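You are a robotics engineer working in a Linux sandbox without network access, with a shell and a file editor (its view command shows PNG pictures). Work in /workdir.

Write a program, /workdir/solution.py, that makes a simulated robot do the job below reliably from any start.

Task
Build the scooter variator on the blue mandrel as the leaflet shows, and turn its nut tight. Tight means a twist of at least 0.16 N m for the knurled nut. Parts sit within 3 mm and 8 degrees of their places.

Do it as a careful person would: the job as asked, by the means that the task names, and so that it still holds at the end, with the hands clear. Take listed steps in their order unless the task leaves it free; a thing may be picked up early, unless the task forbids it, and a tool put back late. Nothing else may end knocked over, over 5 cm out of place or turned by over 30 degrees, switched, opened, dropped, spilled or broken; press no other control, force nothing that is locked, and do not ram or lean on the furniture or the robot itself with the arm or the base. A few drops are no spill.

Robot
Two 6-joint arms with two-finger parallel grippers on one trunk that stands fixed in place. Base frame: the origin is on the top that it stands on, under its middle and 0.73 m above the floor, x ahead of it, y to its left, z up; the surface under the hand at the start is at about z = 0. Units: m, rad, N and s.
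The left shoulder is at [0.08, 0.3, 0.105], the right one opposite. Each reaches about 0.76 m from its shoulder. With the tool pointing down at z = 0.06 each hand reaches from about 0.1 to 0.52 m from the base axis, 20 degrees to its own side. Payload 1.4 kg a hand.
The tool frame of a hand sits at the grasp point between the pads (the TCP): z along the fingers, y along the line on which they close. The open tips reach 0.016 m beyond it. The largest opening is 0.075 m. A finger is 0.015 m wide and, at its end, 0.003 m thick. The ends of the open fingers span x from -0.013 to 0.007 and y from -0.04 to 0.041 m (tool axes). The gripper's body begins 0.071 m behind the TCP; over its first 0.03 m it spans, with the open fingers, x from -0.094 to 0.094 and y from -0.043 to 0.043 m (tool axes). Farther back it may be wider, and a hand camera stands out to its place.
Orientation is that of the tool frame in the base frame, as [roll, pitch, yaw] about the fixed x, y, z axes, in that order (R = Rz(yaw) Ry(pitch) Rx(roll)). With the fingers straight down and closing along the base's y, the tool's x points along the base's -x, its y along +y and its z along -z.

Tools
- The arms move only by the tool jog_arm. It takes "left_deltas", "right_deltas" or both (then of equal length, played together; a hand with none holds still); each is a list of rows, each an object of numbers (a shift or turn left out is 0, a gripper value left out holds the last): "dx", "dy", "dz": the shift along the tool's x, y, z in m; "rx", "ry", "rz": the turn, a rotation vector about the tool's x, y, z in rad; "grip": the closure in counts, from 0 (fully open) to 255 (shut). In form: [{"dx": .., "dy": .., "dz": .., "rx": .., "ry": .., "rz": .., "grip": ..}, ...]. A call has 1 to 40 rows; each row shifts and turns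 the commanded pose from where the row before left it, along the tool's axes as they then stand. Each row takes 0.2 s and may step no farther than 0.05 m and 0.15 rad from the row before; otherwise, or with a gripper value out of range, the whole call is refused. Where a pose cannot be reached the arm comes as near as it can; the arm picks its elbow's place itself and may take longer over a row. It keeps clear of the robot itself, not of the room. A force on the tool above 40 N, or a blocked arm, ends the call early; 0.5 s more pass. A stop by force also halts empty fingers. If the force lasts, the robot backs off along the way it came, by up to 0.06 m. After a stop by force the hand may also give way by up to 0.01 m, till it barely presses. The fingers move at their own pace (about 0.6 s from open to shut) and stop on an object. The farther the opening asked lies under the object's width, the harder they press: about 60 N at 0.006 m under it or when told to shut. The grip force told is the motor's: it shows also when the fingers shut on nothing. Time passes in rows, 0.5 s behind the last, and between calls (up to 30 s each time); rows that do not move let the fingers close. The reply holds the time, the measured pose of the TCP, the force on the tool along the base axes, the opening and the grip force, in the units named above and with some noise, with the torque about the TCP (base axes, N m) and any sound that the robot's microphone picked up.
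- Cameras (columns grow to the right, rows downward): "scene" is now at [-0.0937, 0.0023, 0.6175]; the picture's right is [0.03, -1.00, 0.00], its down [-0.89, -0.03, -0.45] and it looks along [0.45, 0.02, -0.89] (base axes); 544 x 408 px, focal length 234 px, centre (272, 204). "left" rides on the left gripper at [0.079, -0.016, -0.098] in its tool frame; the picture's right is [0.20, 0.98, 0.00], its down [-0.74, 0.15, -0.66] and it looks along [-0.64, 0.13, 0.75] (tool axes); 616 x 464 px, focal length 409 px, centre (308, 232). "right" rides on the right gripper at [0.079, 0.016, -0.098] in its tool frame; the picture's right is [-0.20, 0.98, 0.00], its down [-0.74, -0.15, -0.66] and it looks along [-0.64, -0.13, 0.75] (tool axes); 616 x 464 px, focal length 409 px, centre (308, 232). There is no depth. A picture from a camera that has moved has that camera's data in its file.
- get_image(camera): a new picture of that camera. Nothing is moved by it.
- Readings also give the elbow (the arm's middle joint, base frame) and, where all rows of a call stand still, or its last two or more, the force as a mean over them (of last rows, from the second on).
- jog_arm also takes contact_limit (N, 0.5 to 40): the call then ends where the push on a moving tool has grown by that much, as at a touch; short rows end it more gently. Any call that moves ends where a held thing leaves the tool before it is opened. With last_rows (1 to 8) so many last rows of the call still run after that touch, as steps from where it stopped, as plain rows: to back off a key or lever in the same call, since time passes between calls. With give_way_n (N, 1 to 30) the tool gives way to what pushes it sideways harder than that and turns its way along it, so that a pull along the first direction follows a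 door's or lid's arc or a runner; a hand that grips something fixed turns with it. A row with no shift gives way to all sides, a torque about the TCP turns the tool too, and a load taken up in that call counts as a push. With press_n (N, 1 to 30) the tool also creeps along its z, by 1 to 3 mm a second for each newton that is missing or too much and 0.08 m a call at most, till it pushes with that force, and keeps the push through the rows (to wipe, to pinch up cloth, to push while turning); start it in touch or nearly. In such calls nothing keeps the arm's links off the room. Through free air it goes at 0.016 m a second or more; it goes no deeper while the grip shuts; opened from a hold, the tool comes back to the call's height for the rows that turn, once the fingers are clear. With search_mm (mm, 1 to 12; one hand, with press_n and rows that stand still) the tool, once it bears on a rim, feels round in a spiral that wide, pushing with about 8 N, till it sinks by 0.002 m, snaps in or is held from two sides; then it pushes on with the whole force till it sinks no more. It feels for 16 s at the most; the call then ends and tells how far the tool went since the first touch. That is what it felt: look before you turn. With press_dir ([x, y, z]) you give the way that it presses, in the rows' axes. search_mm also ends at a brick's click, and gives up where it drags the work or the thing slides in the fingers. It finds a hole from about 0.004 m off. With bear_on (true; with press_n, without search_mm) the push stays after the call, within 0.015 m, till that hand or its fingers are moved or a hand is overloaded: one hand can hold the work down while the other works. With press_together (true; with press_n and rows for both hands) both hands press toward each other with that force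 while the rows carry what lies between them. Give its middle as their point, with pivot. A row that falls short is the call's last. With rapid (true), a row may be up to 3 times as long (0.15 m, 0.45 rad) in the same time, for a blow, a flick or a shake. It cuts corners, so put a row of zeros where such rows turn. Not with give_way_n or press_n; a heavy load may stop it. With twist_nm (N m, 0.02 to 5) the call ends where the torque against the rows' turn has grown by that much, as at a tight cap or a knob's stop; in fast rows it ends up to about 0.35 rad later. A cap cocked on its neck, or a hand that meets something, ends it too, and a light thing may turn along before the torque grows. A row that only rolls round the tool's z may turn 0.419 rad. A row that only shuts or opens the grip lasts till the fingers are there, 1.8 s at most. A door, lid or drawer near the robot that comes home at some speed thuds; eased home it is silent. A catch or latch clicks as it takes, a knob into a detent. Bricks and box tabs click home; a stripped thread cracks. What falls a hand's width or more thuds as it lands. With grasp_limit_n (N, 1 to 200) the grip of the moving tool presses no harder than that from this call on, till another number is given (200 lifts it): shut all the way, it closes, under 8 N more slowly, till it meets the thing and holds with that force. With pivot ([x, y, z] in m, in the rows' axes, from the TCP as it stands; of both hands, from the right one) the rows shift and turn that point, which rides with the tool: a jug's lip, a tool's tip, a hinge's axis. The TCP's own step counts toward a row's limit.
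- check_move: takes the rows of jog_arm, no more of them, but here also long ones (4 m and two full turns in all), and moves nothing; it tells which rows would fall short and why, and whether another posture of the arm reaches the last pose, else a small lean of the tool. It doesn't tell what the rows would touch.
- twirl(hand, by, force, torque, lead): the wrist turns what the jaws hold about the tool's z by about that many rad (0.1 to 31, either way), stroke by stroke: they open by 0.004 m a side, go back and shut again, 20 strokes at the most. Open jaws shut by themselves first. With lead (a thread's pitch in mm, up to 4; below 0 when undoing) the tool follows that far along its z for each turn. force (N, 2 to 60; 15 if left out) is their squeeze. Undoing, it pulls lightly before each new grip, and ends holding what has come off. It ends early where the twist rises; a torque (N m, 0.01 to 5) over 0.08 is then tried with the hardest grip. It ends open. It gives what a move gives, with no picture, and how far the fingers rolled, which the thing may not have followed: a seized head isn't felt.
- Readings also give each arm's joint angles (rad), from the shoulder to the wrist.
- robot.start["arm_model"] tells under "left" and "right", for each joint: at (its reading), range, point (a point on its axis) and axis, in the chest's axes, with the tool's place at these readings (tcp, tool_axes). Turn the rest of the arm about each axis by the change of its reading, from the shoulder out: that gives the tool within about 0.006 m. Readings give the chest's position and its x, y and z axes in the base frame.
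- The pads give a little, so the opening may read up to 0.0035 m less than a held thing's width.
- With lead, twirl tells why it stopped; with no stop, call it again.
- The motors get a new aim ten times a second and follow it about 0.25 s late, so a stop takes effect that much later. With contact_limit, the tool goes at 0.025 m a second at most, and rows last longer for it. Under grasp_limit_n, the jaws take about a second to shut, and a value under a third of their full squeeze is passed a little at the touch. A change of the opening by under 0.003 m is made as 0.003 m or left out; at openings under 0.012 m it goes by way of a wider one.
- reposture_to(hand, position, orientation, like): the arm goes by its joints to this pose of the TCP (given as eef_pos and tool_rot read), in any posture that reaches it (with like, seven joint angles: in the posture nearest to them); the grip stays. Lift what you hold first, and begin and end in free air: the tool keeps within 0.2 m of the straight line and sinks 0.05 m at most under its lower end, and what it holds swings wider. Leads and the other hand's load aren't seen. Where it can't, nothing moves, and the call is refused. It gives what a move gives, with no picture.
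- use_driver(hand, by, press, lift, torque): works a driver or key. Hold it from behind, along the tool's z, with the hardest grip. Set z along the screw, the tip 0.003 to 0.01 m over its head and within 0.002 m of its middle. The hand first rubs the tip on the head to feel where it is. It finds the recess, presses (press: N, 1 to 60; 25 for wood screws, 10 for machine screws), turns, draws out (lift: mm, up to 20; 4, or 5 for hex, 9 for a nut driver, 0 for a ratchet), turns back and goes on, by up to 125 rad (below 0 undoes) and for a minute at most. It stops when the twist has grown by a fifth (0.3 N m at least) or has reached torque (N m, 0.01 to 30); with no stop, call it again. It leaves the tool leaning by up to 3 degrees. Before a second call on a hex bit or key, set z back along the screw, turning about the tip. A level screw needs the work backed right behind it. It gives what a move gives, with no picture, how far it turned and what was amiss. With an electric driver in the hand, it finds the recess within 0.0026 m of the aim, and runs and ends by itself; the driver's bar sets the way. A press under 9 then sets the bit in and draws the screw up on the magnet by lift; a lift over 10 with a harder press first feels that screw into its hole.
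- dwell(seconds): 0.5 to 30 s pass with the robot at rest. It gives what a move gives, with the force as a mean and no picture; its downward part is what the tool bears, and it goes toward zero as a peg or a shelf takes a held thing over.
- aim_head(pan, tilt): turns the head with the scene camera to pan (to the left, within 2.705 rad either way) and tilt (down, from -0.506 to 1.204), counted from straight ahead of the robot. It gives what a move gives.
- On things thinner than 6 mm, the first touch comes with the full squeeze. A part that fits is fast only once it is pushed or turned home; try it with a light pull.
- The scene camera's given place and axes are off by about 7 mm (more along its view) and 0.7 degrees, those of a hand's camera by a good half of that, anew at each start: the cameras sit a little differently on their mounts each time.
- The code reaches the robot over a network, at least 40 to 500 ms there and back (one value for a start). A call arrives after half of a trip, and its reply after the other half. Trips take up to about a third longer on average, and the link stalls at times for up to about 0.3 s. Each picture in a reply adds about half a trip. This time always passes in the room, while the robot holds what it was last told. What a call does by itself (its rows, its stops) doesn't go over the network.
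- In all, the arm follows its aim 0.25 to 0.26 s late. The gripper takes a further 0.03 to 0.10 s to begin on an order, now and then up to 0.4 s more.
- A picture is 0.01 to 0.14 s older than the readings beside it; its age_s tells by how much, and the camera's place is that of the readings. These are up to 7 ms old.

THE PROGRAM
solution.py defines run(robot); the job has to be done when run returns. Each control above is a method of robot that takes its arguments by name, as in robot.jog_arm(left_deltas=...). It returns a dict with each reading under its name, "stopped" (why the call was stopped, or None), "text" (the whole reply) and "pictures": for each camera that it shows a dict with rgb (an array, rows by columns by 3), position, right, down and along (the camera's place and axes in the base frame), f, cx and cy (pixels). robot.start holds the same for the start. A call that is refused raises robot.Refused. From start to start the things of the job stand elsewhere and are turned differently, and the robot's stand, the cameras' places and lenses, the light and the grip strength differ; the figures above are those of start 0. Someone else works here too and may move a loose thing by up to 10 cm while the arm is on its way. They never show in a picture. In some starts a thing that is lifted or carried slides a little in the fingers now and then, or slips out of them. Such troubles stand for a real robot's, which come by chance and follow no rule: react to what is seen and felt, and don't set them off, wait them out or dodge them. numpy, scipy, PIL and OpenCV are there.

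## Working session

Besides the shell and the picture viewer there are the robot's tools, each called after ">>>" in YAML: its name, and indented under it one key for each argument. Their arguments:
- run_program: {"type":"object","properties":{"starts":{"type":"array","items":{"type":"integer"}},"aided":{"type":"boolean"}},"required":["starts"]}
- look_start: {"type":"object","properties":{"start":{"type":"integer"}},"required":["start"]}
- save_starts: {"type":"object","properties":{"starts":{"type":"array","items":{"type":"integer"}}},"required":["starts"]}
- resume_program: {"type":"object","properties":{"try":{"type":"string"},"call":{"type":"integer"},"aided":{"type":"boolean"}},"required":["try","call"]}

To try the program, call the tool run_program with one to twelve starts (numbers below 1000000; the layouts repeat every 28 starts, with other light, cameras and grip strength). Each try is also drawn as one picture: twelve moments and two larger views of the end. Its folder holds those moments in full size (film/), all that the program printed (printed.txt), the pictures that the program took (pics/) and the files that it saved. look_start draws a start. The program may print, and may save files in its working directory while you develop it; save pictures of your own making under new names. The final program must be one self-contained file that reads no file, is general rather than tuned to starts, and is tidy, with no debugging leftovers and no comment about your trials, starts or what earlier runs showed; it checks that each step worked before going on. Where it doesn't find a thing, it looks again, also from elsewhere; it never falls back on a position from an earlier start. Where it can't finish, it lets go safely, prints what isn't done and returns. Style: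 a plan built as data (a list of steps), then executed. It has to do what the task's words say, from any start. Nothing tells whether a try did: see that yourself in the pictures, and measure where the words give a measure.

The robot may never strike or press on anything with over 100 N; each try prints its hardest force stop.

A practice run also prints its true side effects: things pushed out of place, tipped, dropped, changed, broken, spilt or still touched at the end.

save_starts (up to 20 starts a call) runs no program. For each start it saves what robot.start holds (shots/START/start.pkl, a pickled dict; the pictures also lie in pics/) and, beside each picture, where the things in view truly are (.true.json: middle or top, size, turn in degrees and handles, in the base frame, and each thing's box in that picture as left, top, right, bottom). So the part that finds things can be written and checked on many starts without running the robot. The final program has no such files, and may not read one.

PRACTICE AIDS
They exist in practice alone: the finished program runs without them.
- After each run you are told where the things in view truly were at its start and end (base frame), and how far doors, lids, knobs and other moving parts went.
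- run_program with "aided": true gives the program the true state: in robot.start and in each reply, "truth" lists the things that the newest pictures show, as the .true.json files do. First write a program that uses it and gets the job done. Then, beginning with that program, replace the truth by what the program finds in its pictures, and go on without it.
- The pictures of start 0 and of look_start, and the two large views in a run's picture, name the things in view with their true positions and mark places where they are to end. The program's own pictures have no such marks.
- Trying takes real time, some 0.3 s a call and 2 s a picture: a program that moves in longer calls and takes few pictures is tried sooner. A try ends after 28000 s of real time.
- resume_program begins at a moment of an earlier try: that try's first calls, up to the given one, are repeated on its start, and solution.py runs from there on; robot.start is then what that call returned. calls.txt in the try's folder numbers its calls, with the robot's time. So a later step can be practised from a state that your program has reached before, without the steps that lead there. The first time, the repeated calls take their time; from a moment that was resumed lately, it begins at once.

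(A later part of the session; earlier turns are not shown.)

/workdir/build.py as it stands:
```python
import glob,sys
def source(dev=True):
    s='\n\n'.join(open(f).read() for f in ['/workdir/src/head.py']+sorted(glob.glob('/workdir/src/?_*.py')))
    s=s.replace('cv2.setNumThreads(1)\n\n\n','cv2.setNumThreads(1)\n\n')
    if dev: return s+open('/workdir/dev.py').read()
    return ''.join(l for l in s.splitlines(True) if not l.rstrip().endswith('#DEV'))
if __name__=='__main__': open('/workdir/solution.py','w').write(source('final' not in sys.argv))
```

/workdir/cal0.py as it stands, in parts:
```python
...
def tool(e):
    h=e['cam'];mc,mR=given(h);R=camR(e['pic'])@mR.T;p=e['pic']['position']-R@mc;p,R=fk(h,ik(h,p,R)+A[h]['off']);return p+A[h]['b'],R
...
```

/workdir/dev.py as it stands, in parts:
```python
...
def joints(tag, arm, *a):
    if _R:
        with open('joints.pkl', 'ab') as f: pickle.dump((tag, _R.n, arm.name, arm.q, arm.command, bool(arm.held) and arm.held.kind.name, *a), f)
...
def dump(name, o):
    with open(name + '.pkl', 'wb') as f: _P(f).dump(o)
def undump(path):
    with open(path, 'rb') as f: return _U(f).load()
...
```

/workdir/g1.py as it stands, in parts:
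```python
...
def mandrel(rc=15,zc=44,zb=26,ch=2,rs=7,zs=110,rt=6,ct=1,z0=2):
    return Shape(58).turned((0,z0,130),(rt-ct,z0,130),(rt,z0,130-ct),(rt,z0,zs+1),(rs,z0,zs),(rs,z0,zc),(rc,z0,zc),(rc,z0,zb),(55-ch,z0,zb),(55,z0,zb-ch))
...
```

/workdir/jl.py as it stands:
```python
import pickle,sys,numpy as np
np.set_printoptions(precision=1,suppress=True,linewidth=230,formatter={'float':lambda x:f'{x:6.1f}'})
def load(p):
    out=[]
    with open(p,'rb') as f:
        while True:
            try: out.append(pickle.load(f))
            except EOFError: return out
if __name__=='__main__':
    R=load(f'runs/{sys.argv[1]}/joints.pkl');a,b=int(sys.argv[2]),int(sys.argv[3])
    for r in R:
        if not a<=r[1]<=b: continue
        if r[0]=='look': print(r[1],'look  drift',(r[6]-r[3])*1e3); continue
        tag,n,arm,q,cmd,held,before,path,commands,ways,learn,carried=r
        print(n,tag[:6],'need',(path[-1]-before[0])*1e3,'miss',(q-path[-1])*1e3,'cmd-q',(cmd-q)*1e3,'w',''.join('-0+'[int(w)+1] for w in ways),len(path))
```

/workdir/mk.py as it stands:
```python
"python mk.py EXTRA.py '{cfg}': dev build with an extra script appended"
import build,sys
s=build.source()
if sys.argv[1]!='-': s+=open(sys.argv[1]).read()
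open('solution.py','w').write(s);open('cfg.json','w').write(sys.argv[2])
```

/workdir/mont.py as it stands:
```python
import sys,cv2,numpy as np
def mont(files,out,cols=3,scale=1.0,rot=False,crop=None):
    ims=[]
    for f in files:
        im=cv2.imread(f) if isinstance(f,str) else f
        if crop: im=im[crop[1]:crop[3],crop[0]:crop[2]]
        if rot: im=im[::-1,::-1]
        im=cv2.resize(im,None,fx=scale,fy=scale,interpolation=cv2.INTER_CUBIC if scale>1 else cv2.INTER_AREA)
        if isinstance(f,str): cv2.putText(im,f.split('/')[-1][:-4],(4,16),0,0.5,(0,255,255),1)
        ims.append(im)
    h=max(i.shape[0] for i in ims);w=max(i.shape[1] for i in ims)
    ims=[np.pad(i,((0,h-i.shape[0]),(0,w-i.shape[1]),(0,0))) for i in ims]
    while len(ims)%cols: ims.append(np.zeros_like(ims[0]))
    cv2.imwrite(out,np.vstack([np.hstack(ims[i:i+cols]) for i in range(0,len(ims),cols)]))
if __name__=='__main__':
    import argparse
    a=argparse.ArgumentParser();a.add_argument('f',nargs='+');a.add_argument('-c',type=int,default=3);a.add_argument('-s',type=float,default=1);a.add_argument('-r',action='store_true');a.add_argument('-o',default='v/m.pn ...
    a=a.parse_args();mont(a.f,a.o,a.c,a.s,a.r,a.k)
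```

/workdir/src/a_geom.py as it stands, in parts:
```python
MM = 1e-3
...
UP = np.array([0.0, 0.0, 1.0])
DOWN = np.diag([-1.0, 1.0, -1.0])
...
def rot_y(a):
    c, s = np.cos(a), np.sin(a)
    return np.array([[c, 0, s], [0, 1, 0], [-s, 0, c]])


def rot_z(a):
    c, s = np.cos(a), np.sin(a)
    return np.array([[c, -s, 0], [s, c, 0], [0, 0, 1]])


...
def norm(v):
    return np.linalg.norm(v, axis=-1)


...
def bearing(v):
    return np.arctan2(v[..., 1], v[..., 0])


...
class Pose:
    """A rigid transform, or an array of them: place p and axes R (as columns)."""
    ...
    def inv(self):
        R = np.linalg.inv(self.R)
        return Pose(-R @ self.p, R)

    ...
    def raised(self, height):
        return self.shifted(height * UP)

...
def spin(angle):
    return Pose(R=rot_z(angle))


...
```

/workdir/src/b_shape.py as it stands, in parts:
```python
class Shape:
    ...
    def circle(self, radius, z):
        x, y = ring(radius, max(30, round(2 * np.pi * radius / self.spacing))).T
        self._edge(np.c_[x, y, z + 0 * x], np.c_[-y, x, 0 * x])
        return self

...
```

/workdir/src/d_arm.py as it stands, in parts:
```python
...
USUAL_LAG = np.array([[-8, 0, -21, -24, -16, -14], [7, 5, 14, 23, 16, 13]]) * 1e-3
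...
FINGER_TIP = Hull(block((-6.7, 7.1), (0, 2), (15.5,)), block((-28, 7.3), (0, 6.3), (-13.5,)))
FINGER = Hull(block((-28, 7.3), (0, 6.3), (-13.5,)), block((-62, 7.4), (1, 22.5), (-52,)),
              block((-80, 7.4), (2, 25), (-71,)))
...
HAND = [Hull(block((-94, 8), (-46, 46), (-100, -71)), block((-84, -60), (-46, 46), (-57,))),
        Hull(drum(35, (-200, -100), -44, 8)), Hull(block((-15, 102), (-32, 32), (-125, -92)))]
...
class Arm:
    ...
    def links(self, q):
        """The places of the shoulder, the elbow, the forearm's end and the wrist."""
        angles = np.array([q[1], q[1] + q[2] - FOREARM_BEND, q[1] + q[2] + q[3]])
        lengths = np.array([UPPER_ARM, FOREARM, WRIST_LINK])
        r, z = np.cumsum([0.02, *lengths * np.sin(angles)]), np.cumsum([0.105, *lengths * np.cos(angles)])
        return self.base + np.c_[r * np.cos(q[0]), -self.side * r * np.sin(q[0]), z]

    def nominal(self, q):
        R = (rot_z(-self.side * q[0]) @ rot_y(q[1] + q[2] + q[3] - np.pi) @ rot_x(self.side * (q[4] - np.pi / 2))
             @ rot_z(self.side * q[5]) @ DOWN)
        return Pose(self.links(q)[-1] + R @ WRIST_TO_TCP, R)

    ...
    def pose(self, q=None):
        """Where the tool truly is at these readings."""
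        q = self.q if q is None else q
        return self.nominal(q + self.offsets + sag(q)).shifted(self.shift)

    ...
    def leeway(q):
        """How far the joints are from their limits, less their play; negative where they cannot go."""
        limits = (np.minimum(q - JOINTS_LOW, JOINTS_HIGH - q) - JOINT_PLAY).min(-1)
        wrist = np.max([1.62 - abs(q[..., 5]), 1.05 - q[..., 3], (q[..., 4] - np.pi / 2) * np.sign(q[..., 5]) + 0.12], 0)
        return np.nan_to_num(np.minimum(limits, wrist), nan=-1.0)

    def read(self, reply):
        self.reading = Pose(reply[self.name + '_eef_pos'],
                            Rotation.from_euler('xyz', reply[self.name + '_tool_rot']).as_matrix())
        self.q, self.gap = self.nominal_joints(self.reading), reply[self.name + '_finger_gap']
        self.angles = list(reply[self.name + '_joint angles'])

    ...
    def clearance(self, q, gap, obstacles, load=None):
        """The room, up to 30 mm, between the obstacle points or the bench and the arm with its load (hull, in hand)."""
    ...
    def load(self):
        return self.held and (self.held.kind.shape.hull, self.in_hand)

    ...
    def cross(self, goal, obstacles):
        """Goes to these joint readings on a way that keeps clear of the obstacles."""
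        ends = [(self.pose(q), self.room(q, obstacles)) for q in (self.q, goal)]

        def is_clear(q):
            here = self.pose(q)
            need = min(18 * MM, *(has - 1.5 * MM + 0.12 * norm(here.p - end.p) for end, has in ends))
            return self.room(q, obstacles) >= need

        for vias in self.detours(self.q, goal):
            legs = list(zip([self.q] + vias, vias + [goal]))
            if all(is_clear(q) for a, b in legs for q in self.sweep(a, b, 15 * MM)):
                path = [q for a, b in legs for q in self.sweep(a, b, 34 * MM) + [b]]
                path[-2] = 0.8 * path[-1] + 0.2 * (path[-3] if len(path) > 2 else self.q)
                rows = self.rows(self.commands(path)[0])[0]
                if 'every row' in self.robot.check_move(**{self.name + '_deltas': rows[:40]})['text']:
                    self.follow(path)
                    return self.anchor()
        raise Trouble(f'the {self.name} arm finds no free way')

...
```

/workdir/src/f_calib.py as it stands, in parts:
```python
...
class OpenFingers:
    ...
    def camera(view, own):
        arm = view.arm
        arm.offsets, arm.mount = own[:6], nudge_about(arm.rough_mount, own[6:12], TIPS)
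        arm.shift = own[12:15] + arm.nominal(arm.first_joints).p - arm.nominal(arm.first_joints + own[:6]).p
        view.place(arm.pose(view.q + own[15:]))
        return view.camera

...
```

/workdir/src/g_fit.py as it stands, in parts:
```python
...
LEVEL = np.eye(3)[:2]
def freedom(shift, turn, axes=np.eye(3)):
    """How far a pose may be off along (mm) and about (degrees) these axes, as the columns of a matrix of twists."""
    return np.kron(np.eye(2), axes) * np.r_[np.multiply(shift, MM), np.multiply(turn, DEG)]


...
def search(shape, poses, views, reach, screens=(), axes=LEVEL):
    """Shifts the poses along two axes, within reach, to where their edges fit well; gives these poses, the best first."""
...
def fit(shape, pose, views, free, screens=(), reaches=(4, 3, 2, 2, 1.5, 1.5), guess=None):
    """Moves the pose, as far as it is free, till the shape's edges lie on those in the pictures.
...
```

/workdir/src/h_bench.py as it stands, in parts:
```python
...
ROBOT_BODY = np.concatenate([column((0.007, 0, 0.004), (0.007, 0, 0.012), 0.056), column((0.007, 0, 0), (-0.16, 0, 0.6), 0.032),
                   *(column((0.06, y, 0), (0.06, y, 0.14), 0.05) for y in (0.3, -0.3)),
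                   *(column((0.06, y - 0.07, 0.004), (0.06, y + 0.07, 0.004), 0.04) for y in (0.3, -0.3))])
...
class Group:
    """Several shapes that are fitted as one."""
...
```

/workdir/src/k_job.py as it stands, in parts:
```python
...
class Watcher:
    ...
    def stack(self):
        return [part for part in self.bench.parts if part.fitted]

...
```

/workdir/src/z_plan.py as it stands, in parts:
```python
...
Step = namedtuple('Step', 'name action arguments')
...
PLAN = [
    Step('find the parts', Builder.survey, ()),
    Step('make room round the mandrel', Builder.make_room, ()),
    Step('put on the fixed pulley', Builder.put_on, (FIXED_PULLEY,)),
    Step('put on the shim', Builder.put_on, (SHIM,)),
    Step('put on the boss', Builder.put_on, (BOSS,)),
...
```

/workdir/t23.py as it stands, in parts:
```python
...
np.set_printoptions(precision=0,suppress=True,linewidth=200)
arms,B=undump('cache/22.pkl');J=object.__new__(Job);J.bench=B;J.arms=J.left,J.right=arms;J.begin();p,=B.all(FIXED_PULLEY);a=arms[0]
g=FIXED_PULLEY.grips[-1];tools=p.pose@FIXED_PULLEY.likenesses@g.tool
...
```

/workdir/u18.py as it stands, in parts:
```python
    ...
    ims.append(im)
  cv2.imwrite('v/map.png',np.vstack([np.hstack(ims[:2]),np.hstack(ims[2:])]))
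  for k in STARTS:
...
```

```bash
cd /workdir && cat > x4.py <<'E'

def probe(job):
    out=[]
    def test(arm,tool):
        q=arm.joints(tool)
        if arm.leeway(q)<0: return None
        up=arm.joints(tool.raised(0.12))
        rows=[]; last=arm.nominal(arm.command)
        for a in ([up] if arm.leeway(up)>0 else [])+[q]:
            n=arm.nominal(a); rows.append(dict(zip(('dx','dy','dz','rx','ry','rz'),(last.inv()@n-Pose()).tolist()))); last=n
        t=job.robot.check_move(**{arm.name+'_deltas':rows})['text']
        out.append((arm.name,q,len(rows),t)); return t
    rng=np.random.default_rng(1)
    for arm in job.arms:
        n=0
        while n<330:
            c=[(0.06,0.3),(0.06,-0.3),(0,0)][rng.integers(3)]
            a=rng.uniform(-2,2); p=np.r_[c+rng.uniform(.06,.2)*np.array([np.cos(a),np.sin(a)]),rng.uniform(0.02,0.04)]
            if p[1]*arm.side<-0.3: continue
            R=rot_z(bearing(p-arm.base)+rng.uniform(-1.6,1.6))@rot_y(-rng.uniform(-.5,.7))@DOWN
            if test(arm,Pose(p,R)) is not None: n+=1
    pickle.dump(out,open('probe.pkl','wb'))
PLAN[1:]=[Step('probe',probe,())]
E
python mk.py x4.py '{"cache":1}'
```

```text
(no output)
```

>>> run_program:
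  starts: [22]

```text
start 22: the program ran to its end; ended at 62 s after 678 calls; force stops 0; side effects: none; picture: runs/018_start22/film.png
truly, at the start (base frame, m): blue mandrel middle [0.348, 0.022, 0.065], turned -91.0 degrees; finned fixed pulley middle [0.442, 0.202, 0.036], turned -87.0 degrees; brass shim middle [0.191, 0.105, 0.017], turned -97.0 degrees; steel boss middle [0.391, 0.316, 0.017], turned 109.0 degrees; sliding pulley middle [0.191, 0.243, 0.024], turned -156.0 degrees; orange roller middle [0.134, 0.016, 0.01], turned 24.0 degrees; orange roller middle [0.245, 0.0, 0.01], turned 70.0 degrees; orange roller middle [0.114, -0.163, 0.01], turned 66.0 degrees; orange roller middle [0.182, -0.214, 0.01], turned -111.0 degrees; orange roller middle [0.555, -0.287, 0.01], turned 120.0 degrees; orange roller middle [0.283, 0.142, 0.01], turned 84.0 degrees; gold ramp plate middle [0.42, -0.104, 0.009], turned -110.0 degrees; white slide middle [0.398, -0.186, 0.009], turned 130.0 degrees; white slide middle [0.459, -0.198, 0.009], turned -124.0 degrees; white slide middle [0.167, -0.165, 0.009], turned 152.0 degrees; dark spacer middle [0.513, -0.17, 0.005], turned 162.0 degrees
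truly, at the end (base frame, m): blue mandrel middle [0.348, 0.022, 0.065], turned -91.0 degrees; finned fixed pulley middle [0.442, 0.202, 0.036], turned -87.0 degrees; brass shim middle [0.191, 0.105, 0.017], turned -97.0 degrees; steel boss middle [0.391, 0.316, 0.017], turned 109.0 degrees; sliding pulley middle [0.191, 0.243, 0.024], turned -156.0 degrees; orange roller middle [0.134, 0.016, 0.01], turned 24.0 degrees; orange roller middle [0.245, 0.0, 0.01], turned 70.0 degrees; orange roller middle [0.114, -0.163, 0.01], turned 66.0 degrees; orange roller middle [0.182, -0.214, 0.01], turned -111.0 degrees; orange roller middle [0.555, -0.287, 0.01], turned 120.0 degrees; orange roller middle [0.283, 0.142, 0.01], turned 84.0 degrees; gold ramp plate middle [0.42, -0.104, 0.009], turned -110.0 degrees; white slide middle [0.398, -0.186, 0.009], turned 130.0 degrees; white slide middle [0.459, -0.198, 0.009], turned -124.0 degrees; white slide middle [0.167, -0.165, 0.009], turned 152.0 degrees; dark spacer middle [0.513, -0.17, 0.005], turned 162.0 degrees
The variator is built and its nut is tight.
```

```bash
cd /workdir && cat > u20.py <<'E'
exec(open('off.py').read())
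import re,collections
R=pickle.load(open('runs/018_start22/probe.pkl','rb'))
print(collections.Counter(re.sub(r'[-\d.]+','#',t)[:330] for *_,t in R).most_common(12))
arms,b,_=undump('cache/22.pkl')
for name,q,n,t in R:
    a=arms[name=='right']
    if f'row {n}' in t and 'every row' not in t:
        T=a.nominal(q); print(name,np.round(T.p,3).tolist(),q,round(a.clearance(q,0.03,ROBOT_BODY)*1e3),t[t.index(f'row {n}'):][:110])
E
timeout 100 python u20.py | cut -c1-2500 | head -60
```

```text
[('every row is in reach', 166), ('left hand would fall short: row # (row #: joint # at its end (# is at the shoulder); short by # m and # rad; another posture of the arm reaches the last pose)', 62), ('right hand would fall short: row #, # (row #: joint # at its end (# is at the shoulder); short by # m and # rad; another posture of the arm reaches the last pose)', 61), ('right hand would fall short: row # (row #: joint # at its end (# is at the shoulder); short by # m and # rad; another posture of the arm reaches the last pose)', 56), ("left hand would fall short: row # (row #: the arm would meet the robot's body; short by # m and # rad; no clear posture reaches the last pose from here; it does with the tool turned by [#, #, #] rad about the base axes)", 38), ('right hand would fall short: row #, # (row #: joint # at its end (# is at the shoulder); short by # m and # rad; no clear posture reaches the last pose from here; it does with the tool turned by [#, #, #] rad about the base axes)', 34), ('left hand would fall short: row #, # (row #: joint # at its end (# is at the shoulder); short by # m and # rad; no clear posture reaches the last pose from here; it does with the tool turned by [#, #, #] rad about the base axes)', 33), ('left hand would fall short: row #, # (row #: joint # at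 its end (# is at the shoulder); short by # m and # rad; another posture of the arm reaches the last pose)', 31), ("left hand would fall short: row # (row #: the arm would meet the robot's body; short by # m and # rad; no clear posture reaches the last pose from here)", 26), ("right hand would fall short: row # (row #: the arm would meet the robot's body; short by # m and # rad; no clear posture reaches the last pose from here; it does with the tool turned by [#, #, #] rad about the base axes)", 26), ("right hand would fall short: row # (row #: the arm would meet the robot's body; short by # m and # rad; no clear posture reaches the last pose from here)", 25), ('left hand would fall short: row # (row #: joint # at its end (# is at the shoulder); short by # m and # rad; no clear posture reaches the last pose from here; it does with the tool turned by [#, #, #] rad about the base axes)', 24)]
left [0.1, -0.177, 0.032] [ 1.4  1.   0.8  1.4  1.2 -1.6] 9 row 1 (row 1: joint 4 at its end (1 is at the shoulder); short by 0.625 m and 2.007 rad; another posture of th
left [0.186, 0.315, 0.018] [ 0.1 -0.9  2.8  0.9  1.9  0.6] -20 row 2 (row 2: the arm would meet the robot's body; short by 0.041 m and 0.0 rad; no clear posture reaches the 
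left [0.166, 0.161, 0.027] [ 0.9 -0.5  2.6  0.7  1.6  0. ] -13 row 2 (row 2: the arm would meet the robot's body; short by 0.061 m and 0.0 rad; no clear posture reaches the 
left [0.067, -0.153, 0.024] [ 1.5  0.7  1.2  1.2  1.  -1.4] 7 row 1 (row 1: joint 4 at its end (1 is at the shoulder); short by 0.616 m and 2.094 rad; another posture of th
left [0.037, 0.189, 0.033] [ 2.2  0.1  2.3  1.2  1.8 -0.3] 13 row 1 (row 1: joint 4 at its end (1 is at the shoulder); short by 0.249 m and 1.553 rad; no clear posture reac
left [0.163, -0.173, 0.03] [1.4 0.9 0.8 1.3 1.8 1.2] 12 row 1 (row 1: joint 4 at its end (1 is at the shoulder); short by 0.509 m and 0.803 rad; another posture of th
left [0.095, -0.148, 0.028] [1.5 0.8 1.1 1.3 1.8 1.5] 11 row 1 (row 1: joint 4 at its end (1 is at the shoulder); short by 0.529 m and 0.716 rad; another posture of th
left [0.073, 0.108, 0.027] [1.  0.2 2.2 1.1 1.2 0.8] 7 row 1 (row 1: joint 4 at its end (1 is at the shoulder); short by 0.345 m and 1.082 rad; another posture of th
left [0.033, -0.161, 0.036] [1.6 0.8 1.1 1.1 1.6 0.1] 2 row 1 (row 1: joint 4 at its end (1 is at the shoulder); short by 0.533 m and 1.745 rad; no clear posture reac
left [0.045, 0.226, 0.037] [ 1.7 -0.2  2.5  1.2  1.6  0.1] -3 row 1 (row 1: joint 4 at its end (1 is at the shoulder); short by 0.207 m and 1.257 rad; no clear posture reac
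left [0.09, 0.178, 0.024] [ 1.1 -0.1  2.4  1.   1.5  0.4] 0 row 1 (row 1: the arm would meet the robot's body; short by 0.134 m and 0.506 rad; another posture of the arm 
left [0.119, 0.279, 0.022] [ 0.8 -0.7  2.7  1.2  1.6 -0.6] -19 row 1 (row 1: the arm would meet the robot's body; short by 0.087 m and 0.541 rad; no clear posture reaches th
left [0.159, 0.257, 0.041] [ 0.6  0.   2.3  1.2  1.6 -0.1] 15 row 1 (row 1: the arm would meet the robot's body; short by 0.039 m and 0.192 rad; another posture of the arm 
left [0.077, 0.044, 0.027] [ 1.5  0.6  1.6  1.3  1.6 -0.1] -4 row 1 (row 1: joint 4 at its end (1 is at the shoulder); short by 0.367 m and 1.728 rad; another posture of th
left [0.189, 0.329, 0.024] [ 0.  -1.1  2.8  0.9  1.9  0.4] -20 row 2 (row 2: the arm would meet the robot's body; short by 0.085 m and 0.0 rad; no clear posture reaches the 
left [0.083, 0.358, 0.026] [-1.2 -1.   2.7  1.2  1.6  0.3] -17 row 1 (row 1: the arm would meet the robot's body; short by 0.057 m and 0.14 rad; no clear posture reaches the
left [0.034, 0.091, 0.034] [ 2.   0.1  2.1  1.1  1.7 -0.7] -28 row 1 (row 1: joint 4 at its end (1 is at the shoulder); short by 0.364 m and 1.868 rad; no clear posture reac
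left [0.051, -0.139, 0.025] [ 1.6  0.9  0.9  1.3  1.6 -0.2] -2 row 1 (row 1: joint 4 at its end (1 is at the shoulder); short by 0.516 m and 1.92 rad; no clear posture reach
left [0.199, 0.233, 0.023] [ 0.5 -0.3  2.5  0.9  1.5 -0.4] -7 row 2 (row 2: the arm would meet the robot's body; short by 0.035 m and 0.0 rad; no clear posture reaches the 
left [0.089, 0.403, 0.038] [-0.6 -0.6  2.6  1.3  2.2  1.8] -7 row 1 (row 1: the arm would meet the robot's body; short by 0.029 m and 0.14 rad; no clear posture reaches the
left [0.031, 0.402, 0.025] [-2.1 -0.5  2.6  1.1  1.6  0.9] 8 row 1 (row 1: the arm would meet the robot's body; short by 0.05 m and 0.297 rad; no clear posture reaches the
left [0.144, 0.352, 0.035] [-0.2 -0.4  2.5  1.1  1.6 -0.5] -8 row 1 (row 1: the arm would meet the robot's body; short by 0.024 m and 0.105 rad; no clear posture reaches th
left [0.134, 0.269, 0.034] [ 0.3 -0.1  2.4  1.2  1.5  0.1] -5 row 1 (row 1: the arm would meet the robot's body; short by 0.093 m and 0.367 rad; no clear posture reaches th
left [0.104, -0.2, 0.032] [1.6 0.8 1.1 1.  2.  1. ] -4 row 1 (row 1: joint 4 at its end (1 is at the shoulder); short by 0.545 m and 1.012 rad; no clear posture reac
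left [0.122, -0.117, 0.023] [ 1.5  0.8  1.1  1.3  1.7 -0.9] 4 row 1 (row 1: joint 4 at its end (1 is at the shoulder); short by 0.551 m and 2.304 rad; another posture of th
left [-0.013, -0.07, 0.036] [ 1.9  0.6  1.5  1.2  1.7 -1.2] -38 row 1 (row 1: joint 4 at its end (1 is at the shoulder); short by 0.532 m and 1.833 rad; no clear posture reac
left [0.108, 0.125, 0.031] [ 1.3 -0.5  2.6  0.7  1.7  0.2] -9 row 2 (row 2: the arm would meet the robot's body; short by 0.015 m and 0.0 rad; no clear posture reaches the 
left [0.096, 0.239, 0.041] [ 0.6 -0.3  2.5  1.2  1.5  0.3] -6 row 1 (row 1: the arm would meet the robot's body; short by 0.118 m and 0.454 rad; no clear posture reaches th
left [0.033, 0.195, 0.031] [ 2.  -0.6  2.6  1.2  1.9  1.7] 11 row 1 (row 1: the arm would meet the robot's body; short by 0.196 m and 0.541 rad; no clear posture reaches th
left [0.149, 0.266, 0.019] [ 1.1 -0.9  2.8  1.2  2.2  1.5] -19 row 1 (row 1: the arm would meet the robot's body; short by 0.15 m and 0.175 rad; no clear posture reaches the
left [0.154, 0.362, 0.03] [-0.2 -0.6  2.6  1.2  2.1  1.8] 8 row 1 (row 1: the arm would meet the robot's body; short by 0.006 m and 0.017 rad; no clear posture reaches th
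left [0.107, 0.363, 0.022] [-0.9 -0.8  2.7  1.1  1.4 -0.5] -20 row 1 (row 1: the arm would meet the robot's body; short by 0.108 m and 0.227 rad; no clear posture reaches th
left [0.072, -0.121, 0.031] [ 1.5  0.6  1.3  1.   1.5 -0.2] 14 row 1 (row 1: joint 4 at its end (1 is at the shoulder); short by 0.448 m and 1.676 rad; another posture of th
left [0.103, 0.24, 0.031] [ 0.5 -0.4  2.6  1.2  1.5  0.5] -15 row 1 (row 1: the arm would meet the robot's body; short by 0.105 m and 0.332 rad; no clear posture reaches th
left [-0.018, 0.115, 0.029] [1.7 0.3 2.  1.2 1.4 0.5] -35 row 1 (row 1: joint 4 at its end (1 is at the shoulder); short by 0.352 m and 1.518 rad; no clear posture reac
left [0.104, -0.109, 0.042] [1.3 0.8 1.  1.4 1.5 0.8] 23 row 1 (row 1: joint 4 at its end (1 is at the shoulder); short by 0.508 m and 1.187 rad; another posture of th
left [-0.007, -0.055, 0.04] [ 1.8  0.7  1.3  1.3  1.6 -0.5] -31 row 1 (row 1: joint 4 at its end (1 is at the shoulder); short by 0.523 m and 2.443 rad; no clear posture reac
left [0.106, 0.389, 0.036] [-1.  -0.3  2.5  1.1  1.6 -0.2] -9 row 1 (row 1: the arm would meet the robot's body; short by 0.053 m and 0.14 rad; no clear posture reaches the
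left [0.081, 0.238, 0.037] [ 0.9 -0.7  2.6  1.2  1.6  0.7] -17 row 1 (row 1: the arm would meet the robot's body; short by 0.156 m and 0.454 rad; no clear posture reaches th
left [0.102, 0.392, 0.026] [-0.9 -0.5  2.6  1.1  1.5 -0.9] 5 row 1 (row 1: the arm would meet the robot's body; short by 0.011 m and 0.035 rad; no clear posture reaches th
left [0.113, 0.36, 0.034] [-1.5 -0.3  2.6  1.2  1.4  0.6] -11 row 1 (row 1: the arm would meet the robot's body; short by 0.016 m and 0.07 rad; no clear posture reaches the
left [0.021, -0.139, 0.037] [ 1.6  0.6  1.3  1.   1.4 -0.7] 21 row 1 (row 1: joint 4 at its end (1 is at the shoulder); short by 0.612 m and 2.513 rad; another posture of th
left [0.048, 0.115, 0.031] [1.2 0.1 2.3 1.1 1.3 0.8] 12 row 1 (row 1: joint 4 at its end (1 is at the shoulder); short by 0.341 m and 1.065 rad; another posture of th
left [-0.021, 0.099, 0.041] [1.5 0.2 2.1 1.2 1.2 0.8] -18 row 1 (row 1: joint 4 at its end (1 is at the shoulder); short by 0.389 m and 1.344 rad; no clear posture reac
left [0.029, 0.211, 0.039] [ 1.6 -0.5  2.5  1.1  1.5  0.6] -1 row 1 (row 1: joint 4 at its end (1 is at the shoulder); short by 0.205 m and 0.925 rad; no clear posture reac
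left [0.105, -0.006, 0.043] [ 1.5  0.6  1.5  1.4  1.6 -0.3] 18 row 1 (row 1: joint 4 at its end (1 is at the shoulder); short by 0.381 m and 1.763 rad; another posture of th
left [-0.036, -0.109, 0.033] [1.7 0.7 1.3 1.2 1.7 1.2] -1 row 1 (row 1: joint 4 at its end (1 is at the shoulder); short by 0.542 m and 1.152 rad; another posture of th
left [0.118, 0.17, 0.022] [ 1.2 -0.   2.3  1.   1.6 -0.2] 4 row 1 (row 1: the arm would meet the robot's body; short by 0.174 m and 0.908 rad; no clear posture reaches th
left [0.013, -0.154, 0.029] [ 1.9  1.   0.9  1.4  1.9 -1.3] -37 row 1 (row 1: joint 4 at its end (1 is at the shoulder); short by 0.595 m and 1.868 rad; no clear posture reac
left [0.143, 0.333, 0.032] [-0.5 -0.8  2.6  1.2  1.3 -1.2] -14 row 1 (row 1: the arm would meet the robot's body; short by 0.041 m and 0.209 rad; no clear posture reaches th
left [0.04, -0.086, 0.021] [ 1.7  0.5  1.5  1.1  1.5 -1.2] 5 row 1 (row 1: joint 4 at its end (1 is at the shoulder); short by 0.549 m and 2.042 rad; another posture of th
left [0.104, 0.203, 0.024] [ 1.3  0.1  2.3  1.2  1.6 -0.1] 2 row 1 (row 1: the arm would meet the robot's body; short by 0.175 m and 0.995 rad; no clear posture reaches th
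left [0.113, 0.232, 0.026] [ 1.2 -0.7  2.7  1.1  1.5 -1. ] -7 row 1 (row 1: the arm would meet the robot's body; short by 0.103 m and 0.768 rad; no clear posture reaches th
left [0.058, -0.036, 0.037] [ 1.7  0.5  1.6  1.2  1.6 -0.7] -3 row 1 (row 1: joint 4 at its end (1 is at the shoulder); short by 0.489 m and 2.321 rad; no clear posture reac
left [0.029, -0.199, 0.03] [1.6 0.9 0.9 1.1 1.7 0.4] -18 row 1 (row 1: joint 4 at its end (1 is at the shoulder); short by 0.576 m and 1.571 rad; no clear posture reac
left [0.118, -0.123, 0.04] [1.3 0.7 1.2 1.3 1.5 1.4] 23 row 1 (row 1: joint 4 at its end (1 is at the shoulder); short by 0.514 m and 0.838 rad; another posture of th
left [0.084, -0.021, 0.023] [1.4 0.6 1.5 1.3 1.5 0.3] 3 row 1 (row 1: joint 4 at its end (1 is at the shoulder); short by 0.418 m and 1.414 rad; another posture of th
left [0.196, 0.024, 0.037] [ 1.3  0.4  1.8  1.1  1.8 -1. ] 19 row 1 (row 1: joint 4 at its end (1 is at the shoulder); short by 0.395 m and 2.164 rad; another posture of th
left [0.016, 0.116, 0.031] [ 1.8  0.1  2.2  1.   1.6 -0.1] -21 row 1 (row 1: joint 4 at its end (1 is at the shoulder); short by 0.306 m and 1.641 rad; no clear posture reacTraceback (most recent call last):
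  File "/workdir/u20.py", line 9, in <module>
    T=a.nominal(q); print(name,np.round(T.p,3).tolist(),q,round(a.clearance(q,0.03,ROBOT_BODY)*1e3),t[t.index(f'row {n}'):][:110])
                    ~~~~~^^^^^^^^^^^^^^^^^^^^^^^^^^^^^^^^^^^^^^^^^^^^^^^^^^^^^^^^^^^^^^^^^^^^^^^^^^^^^^^^^^^^^^^^^^^^^^^^^^^^^^^^^
BrokenPipeError: [Errno 32] Broken pipe
```

```bash
cd /workdir && cat > u20.py <<'E'
exec(open('off.py').read())
R=pickle.load(open('runs/018_start22/probe.pkl','rb'))
arms,b,_=undump('cache/22.pkl')
def skin(h,n=60):
    rng=np.random.default_rng(0); c=h.corners; i,j=rng.integers(len(c),size=(2,n)); t=rng.uniform(size=(n,1)); return np.r_[c,c[i]*t+c[j]*(1-t)]
fing=np.concatenate([skin(h)*[1,s,1]+[0,s*.0,0] for h in (FINGER_TIP,FINGER) for s in (1,-1)]); body=np.r_[skin(HAND[0]),skin(HAND[1])]; cam=skin(HAND[2])
X=[];Y=[];info=[]
for name,q,n,t in R:
    a=arms[name=='right']; T=a.nominal(q); X.append([T(x)*[1,a.side,1] for x in (fing,body,cam)]); Y.append('no clear posture' in t); info.append((T.p*[1,a.side,1],q,a.links(q)*[1,a.side,1],a.clearance(q,0.03,ROBOT_BODY)))
Y=np.array(Y); P=[np.array([x[k] for x in X]) for k in range(3)]
C=np.array([i[3] for i in info]); tp=np.array([i[0] for i in info])
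def boxd(p,c,h,r=0): d=abs(p-c)-h; return (norm(np.maximum(d,0))+np.minimum(d.max(-1),0)).min(1)-r
for nm,c in (('own',(.06,.3)),('other',(.06,-.3)),('trunk',(0,0))):
    m=np.argmin([norm(tp[:,:2]-x) for x in ((.06,.3),(.06,-.3),(0,0))],0)==['own','other','trunk'].index(nm)
    print(nm,m.sum(),Y[m].sum(),'my clearance: barred with c>1mm',np.sort(C[m&Y])[::-1][:12]*1e3,' free with c<1',(m&~Y&(C<.001)).sum())
    from scipy.optimize import differential_evolution
    def dist(v):
        cx,hx,hy,h,cx2,r2,h2,k1,k2=v
        return np.min([np.minimum(boxd(p[m],[cx,c[1],0],[hx,hy,h]),boxd(p[m],[cx2,c[1],0],[0,0,h2],r2))-k for p,k in zip(P,(0,k1,k2))],0)
    def loss(v): d=dist(v); return np.logaddexp(0,np.where(Y[m],d,-d)/0.002).mean()
    r=differential_evolution(loss,[(-.03,.1),(0.02,.12),(0.02,.15),(0,.1),(-.05,.1),(.02,.1),(0,.3),(-.02,.02),(-.02,.02)],maxiter=25,popsize=8,seed=0,polish=False)
    d=dist(r.x); print('  ',r.x*1e3,round(r.fun,2),'wrong barred',np.sort(d[Y[m]])[::-1][:8]*1e3,'wrong free',np.sort(d[~Y[m]])[:8]*1e3)
E
timeout 280 python u20.py | cut -c1-300
```

```text
own 322 166 my clearance: barred with c>1mm [16.9 14.2 14.2 13.5 12.6 11.4 11.1 11.   9.5  7.7  7.6  6.2]  free with c<1 16
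   [ 54.1  54.4 125.8  20.   73.2  46.9 268.4  10.9 -16.3] 0.37 wrong barred [23.7 14.6 11.6 10.8  9.2  5.1  5.1  4. ] wrong free [-21.  -18.7 -15.8  -9.4  -9.3  -7.9  -5.3  -5.1]
other 58 22 my clearance: barred with c>1mm [  8.9   8.7   7.9   6.3   4.9   3.2   2.3  -1.1  -3.7  -4.5  -8.4 -10. ]  free with c<1 4
   [ 30.2 104.2 108.8  59.4  50.7  37.6   1.5   8.3   7. ] 0.32 wrong barred [12.8  5.6  3.2 -0.2 -0.7 -3.  -4.6 -6.5] wrong free [-3.1 -2.3 -1.8  1.1  2.6  2.9  3.   3.3]
trunk 280 89 my clearance: barred with c>1mm [12.7 11.4 11.3 11.3 10.3  7.5  6.   5.3  4.6  3.4  1.2  0.5]  free with c<1 27
   [ 23.3 102.5 148.9   5.3  -2.8  21.7 190.3   2.4 -14.9] 0.49 wrong barred [17.  15.3 14.5 14.  13.1 11.1 10.3  8.6] wrong free [-6.2 -6.1 -3.4 -2.8 -2.8 -2.5 -1.5 -1.3]
```

```bash
cd /workdir && cat > u21.py <<'E'
exec(open('u20.py').read().split('def boxd')[0])
low=P[0][:,:,2].min(1); tip=np.array([p[p[:,2].argmin()] for p in P[0]])
im=np.zeros((520,1100,3),np.uint8)
px=lambda p:(int((0.55-p[1])*1200),int((0.3-p[0])*1200))
for t,l,y,c,i in zip(tip,low,Y,C,info):
    cv2.putText(im,str(int(l*1e3)),px(t),0,.38,(60,60,255) if y else (80,255,80))
for c in ((.06,.3),(.06,-.3),(0,0)): cv2.circle(im,px(c),60,(255,255,255))
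for y in np.arange(-.3,.55,.05): cv2.putText(im,f'{y:.2f}',(px((0,y))[0]-10,515),0,.3,(255,255,255))
for x in np.arange(-.1,.3,.05): cv2.putText(im,f'{x:.2f}',(0,px((x,0))[1]),0,.3,(255,255,255))
cv2.imwrite('v/map.png',im)
E
timeout 60 python u21.py
```

```text
(no output)
```

View /workdir/v/map.png

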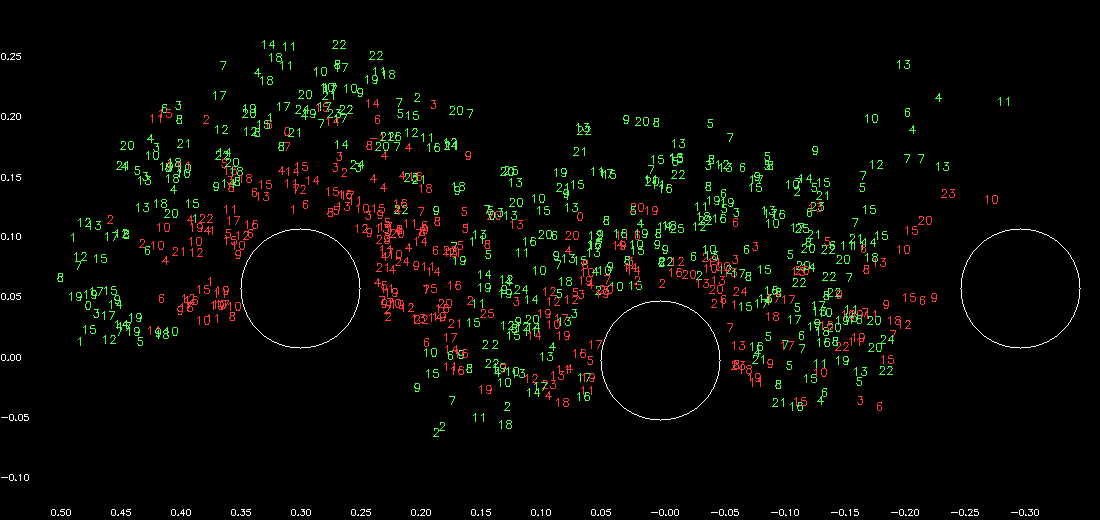

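```bash
cd /workdir && cat > u21.py <<'E'
exec(open('u20.py').read().split('def boxd')[0])
out=[]
for (name,q,n,t),y in zip(R,Y):
    a=arms[name=='right']; a.offsets=np.zeros(6); a.shift=UP*1.0
    out.append(a.clearance(q,0.0,ROBOT_BODY+UP))
out=np.array(out)*1e3
for lo in range(-10,35,5): m=(out>=lo)&(out<lo+5); print(lo,m.sum(),Y[m].sum())
for k in np.flatnonzero(Y&(out>14)): print(round(out[k]),np.round(info[k][0],3).tolist(),info[k][1], 'body' in R[k][3])
E
timeout 60 python u21.py
```

```text
-10 30 25
-5 33 20
0 29 16
5 42 15
10 35 12
15 42 2
20 30 2
25 33 1
30 180 0
17 [0.114, -0.211, 0.037] [ 1.4  0.7  1.3  0.7  1.1 -0.7] True
15 [0.031, 0.194, 0.036] [ 1.4 -0.3  2.5  1.1  1.5  0.7] False
20 [0.028, 0.097, 0.027] [ 1.8 -0.2  2.3  1.   1.9  1.6] False
23 [0.089, -0.168, 0.024] [1.6 0.8 1.1 1.2 2.  1.5] False
14 [0.079, -0.179, 0.031] [1.5 0.8 1.1 1.1 1.8 1. ] False
26 [0.093, -0.077, 0.02] [ 1.6  0.9  1.   1.5  1.8 -0.5] False
16 [0.087, 0.179, 0.03] [ 1.9 -0.   2.4  1.1  1.8 -0.5] False
```

```bash
cd /workdir && cat > u22.py <<'E'
exec(open('off.py').read())
j=undump('runs/017_start13/job11_call300.pkl')
v0,_,prev,_=undump('runs/017_start13/ov/0315_stack.pkl')
view,_,bad,guess=undump('runs/017_start13/ov/0318_stack.pkl')
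base=j.mandrel.pose; group=Group([(p.kind.shape,base.inv()@p.pose) for p in j.stack()])
print('prev-guess',(prev(group.middle)-guess(group.middle))*1e3,'cam',view.camera.p*1e3,view.camera.R[:,2])
free=freedom((2,2,1.5),(.6,.6,3))
for name,rises,axes in (('level',(0,-2.5,2.5),LEVEL),('image',(0,),view.camera.R.T[:2])):
  for reach in (5*MM,15*MM):
    poses=[(prev@spin(t)).raised(r*MM) for t in (-.05,0,.05) for r in rises]
    print(name,reach,[(round(f.score,2),np.round((f.pose(group.middle)-guess(group.middle))*1e3,1).tolist()) for f in [fit(group,p,[view],free,(),guess=guess) for p in search(group,poses,[view],reach,(),axes)[:4]]])
cv2.imwrite('v/map.png',np.hstack([view.rgb[::-1,::-1,::-1],v0.rgb[::-1,::-1,::-1]]))
from jl import load
for r in load('runs/017_start2/joints.pkl'):
    if r[0]=='turn_nut' and len(r[7])>20: print(r[1],((r[6][2]-USUAL_LAG)*1e3).ravel())
E
timeout 100 python u22.py; python jl.py 017_start13 314 318 | cut -c1-200
```

```text
prev-guess [1.6 0.2 0.6] cam [178.6 130.3 110. ] [ 1.   0.1 -0. ]
level 0.005 [(np.float64(0.27), [-1.4, -0.5, 0.6]), (np.float64(0.27), [-1.7, -0.7, 0.6]), (np.float64(0.29), [-1.3, -0.8, 0.6]), (np.float64(0.21), [4.6, -0.5, -1.4])]
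level 0.015 [(np.float64(0.17), [-6.4, 0.6, 0.6]), (np.float64(0.16), [-7.3, -0.1, 0.8]), (np.float64(0.15), [-6.4, 0.2, 0.6]), (np.float64(0.2), [15.3, 0.2, -1.5])]
image 0.005 [(np.float64(0.46), [1.2, -0.1, 0.4]), (np.float64(0.42), [1.2, -0.2, 0.4]), (np.float64(0.45), [1.3, -0.2, 0.3]), (np.float64(0.17), [2.0, -0.4, -3.2])]
image 0.015 [(np.float64(0.45), [0.9, -0.1, 0.5]), (np.float64(0.42), [1.0, -0.2, 0.5]), (np.float64(0.45), [1.1, -0.1, 0.4]), (np.float64(0.11), [0.8, 6.9, -7.1])]
622 [   0.0   -1.1   -1.1    6.3   -0.7    0.1    1.0    3.5   -1.9   -4.2    1.9    1.4]
627 [   0.0   -1.1   -1.1    6.3   -0.7    0.1    1.0    3.5   -1.9   -4.2    1.9    1.4]
633 [   0.0   -1.1   -1.1    6.3   -0.7    0.1    1.0    3.5   -1.6   -4.2    1.9    1.4]
640 [   0.0   -1.8   -1.1    5.8   -0.7    0.1    1.0    3.5    0.3   -4.2    1.9    1.4]
646 [   0.0   -2.3   -1.1    5.3   -0.7    0.1    1.0    3.5    1.3   -4.2    1.9    1.4]
653 [   0.0   -4.1   -1.1    3.6   -0.7    0.1    1.0    3.5    3.3   -4.2    1.9    1.4]
660 [   0.0   -6.1   -1.1    1.7   -0.7    0.1    1.0    3.5    5.3   -4.2    1.9    1.4]
667 [   0.0   -8.1   -1.1    0.5   -0.7    0.1    1.0    3.5    7.3   -4.2    1.9    1.4]
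674 [   0.0  -10.1   -1.1   -1.5   -0.7    0.1    1.0    3.5    9.3   -4.2    1.9    1.4]
681 [   0.0  -12.0   -1.1   -3.5   -0.7    0.1    1.0    3.5   11.3   -4.2    1.9    1.4]
688 [   0.0  -12.0   -1.1   -4.9   -0.7    0.1    1.0    3.5   12.0   -4.2    1.9    1.4]
695 [   0.0  -12.0   -1.1   -6.2   -0.7    0.1    1.0    3.5   12.0   -4.2    1.9    1.4]
702 [   0.0  -12.0   -1.1   -7.8   -0.7    0.1    1.0    3.5   12.0   -4.2    1.9    1.4]
709 [   0.0  -12.0   -1.1   -9.2   -0.7    0.1    1.0    3.5   12.0   -4.2    1.9    1.4]
716 [   0.0  -12.0   -1.1  -10.3   -0.7    0.1    1.0    3.5   12.0   -4.2    1.9    1.4]
723 [   0.0  -11.5   -1.1   -9.3   -0.7    0.1    1.0    3.5   10.6   -4.2    1.9    1.4]
316 go_str need [  -6.2   13.0   80.5 -110.8   -9.8   -2.5] miss [   0.1    2.4   -8.0    7.3    0.7   -0.8] cmd-q [  -8.1    7.8   19.2  -27.5  -16.3  -13.2] w -++--- 3
317 settle need [  -0.1    1.3   25.9  -28.9   -0.7    0.8] miss [  -1.4   -4.2   -2.2    4.6   -4.2   -4.9] cmd-q [   6.8   14.4   13.4  -24.9   22.0   18.3] w +++-++ 3
```

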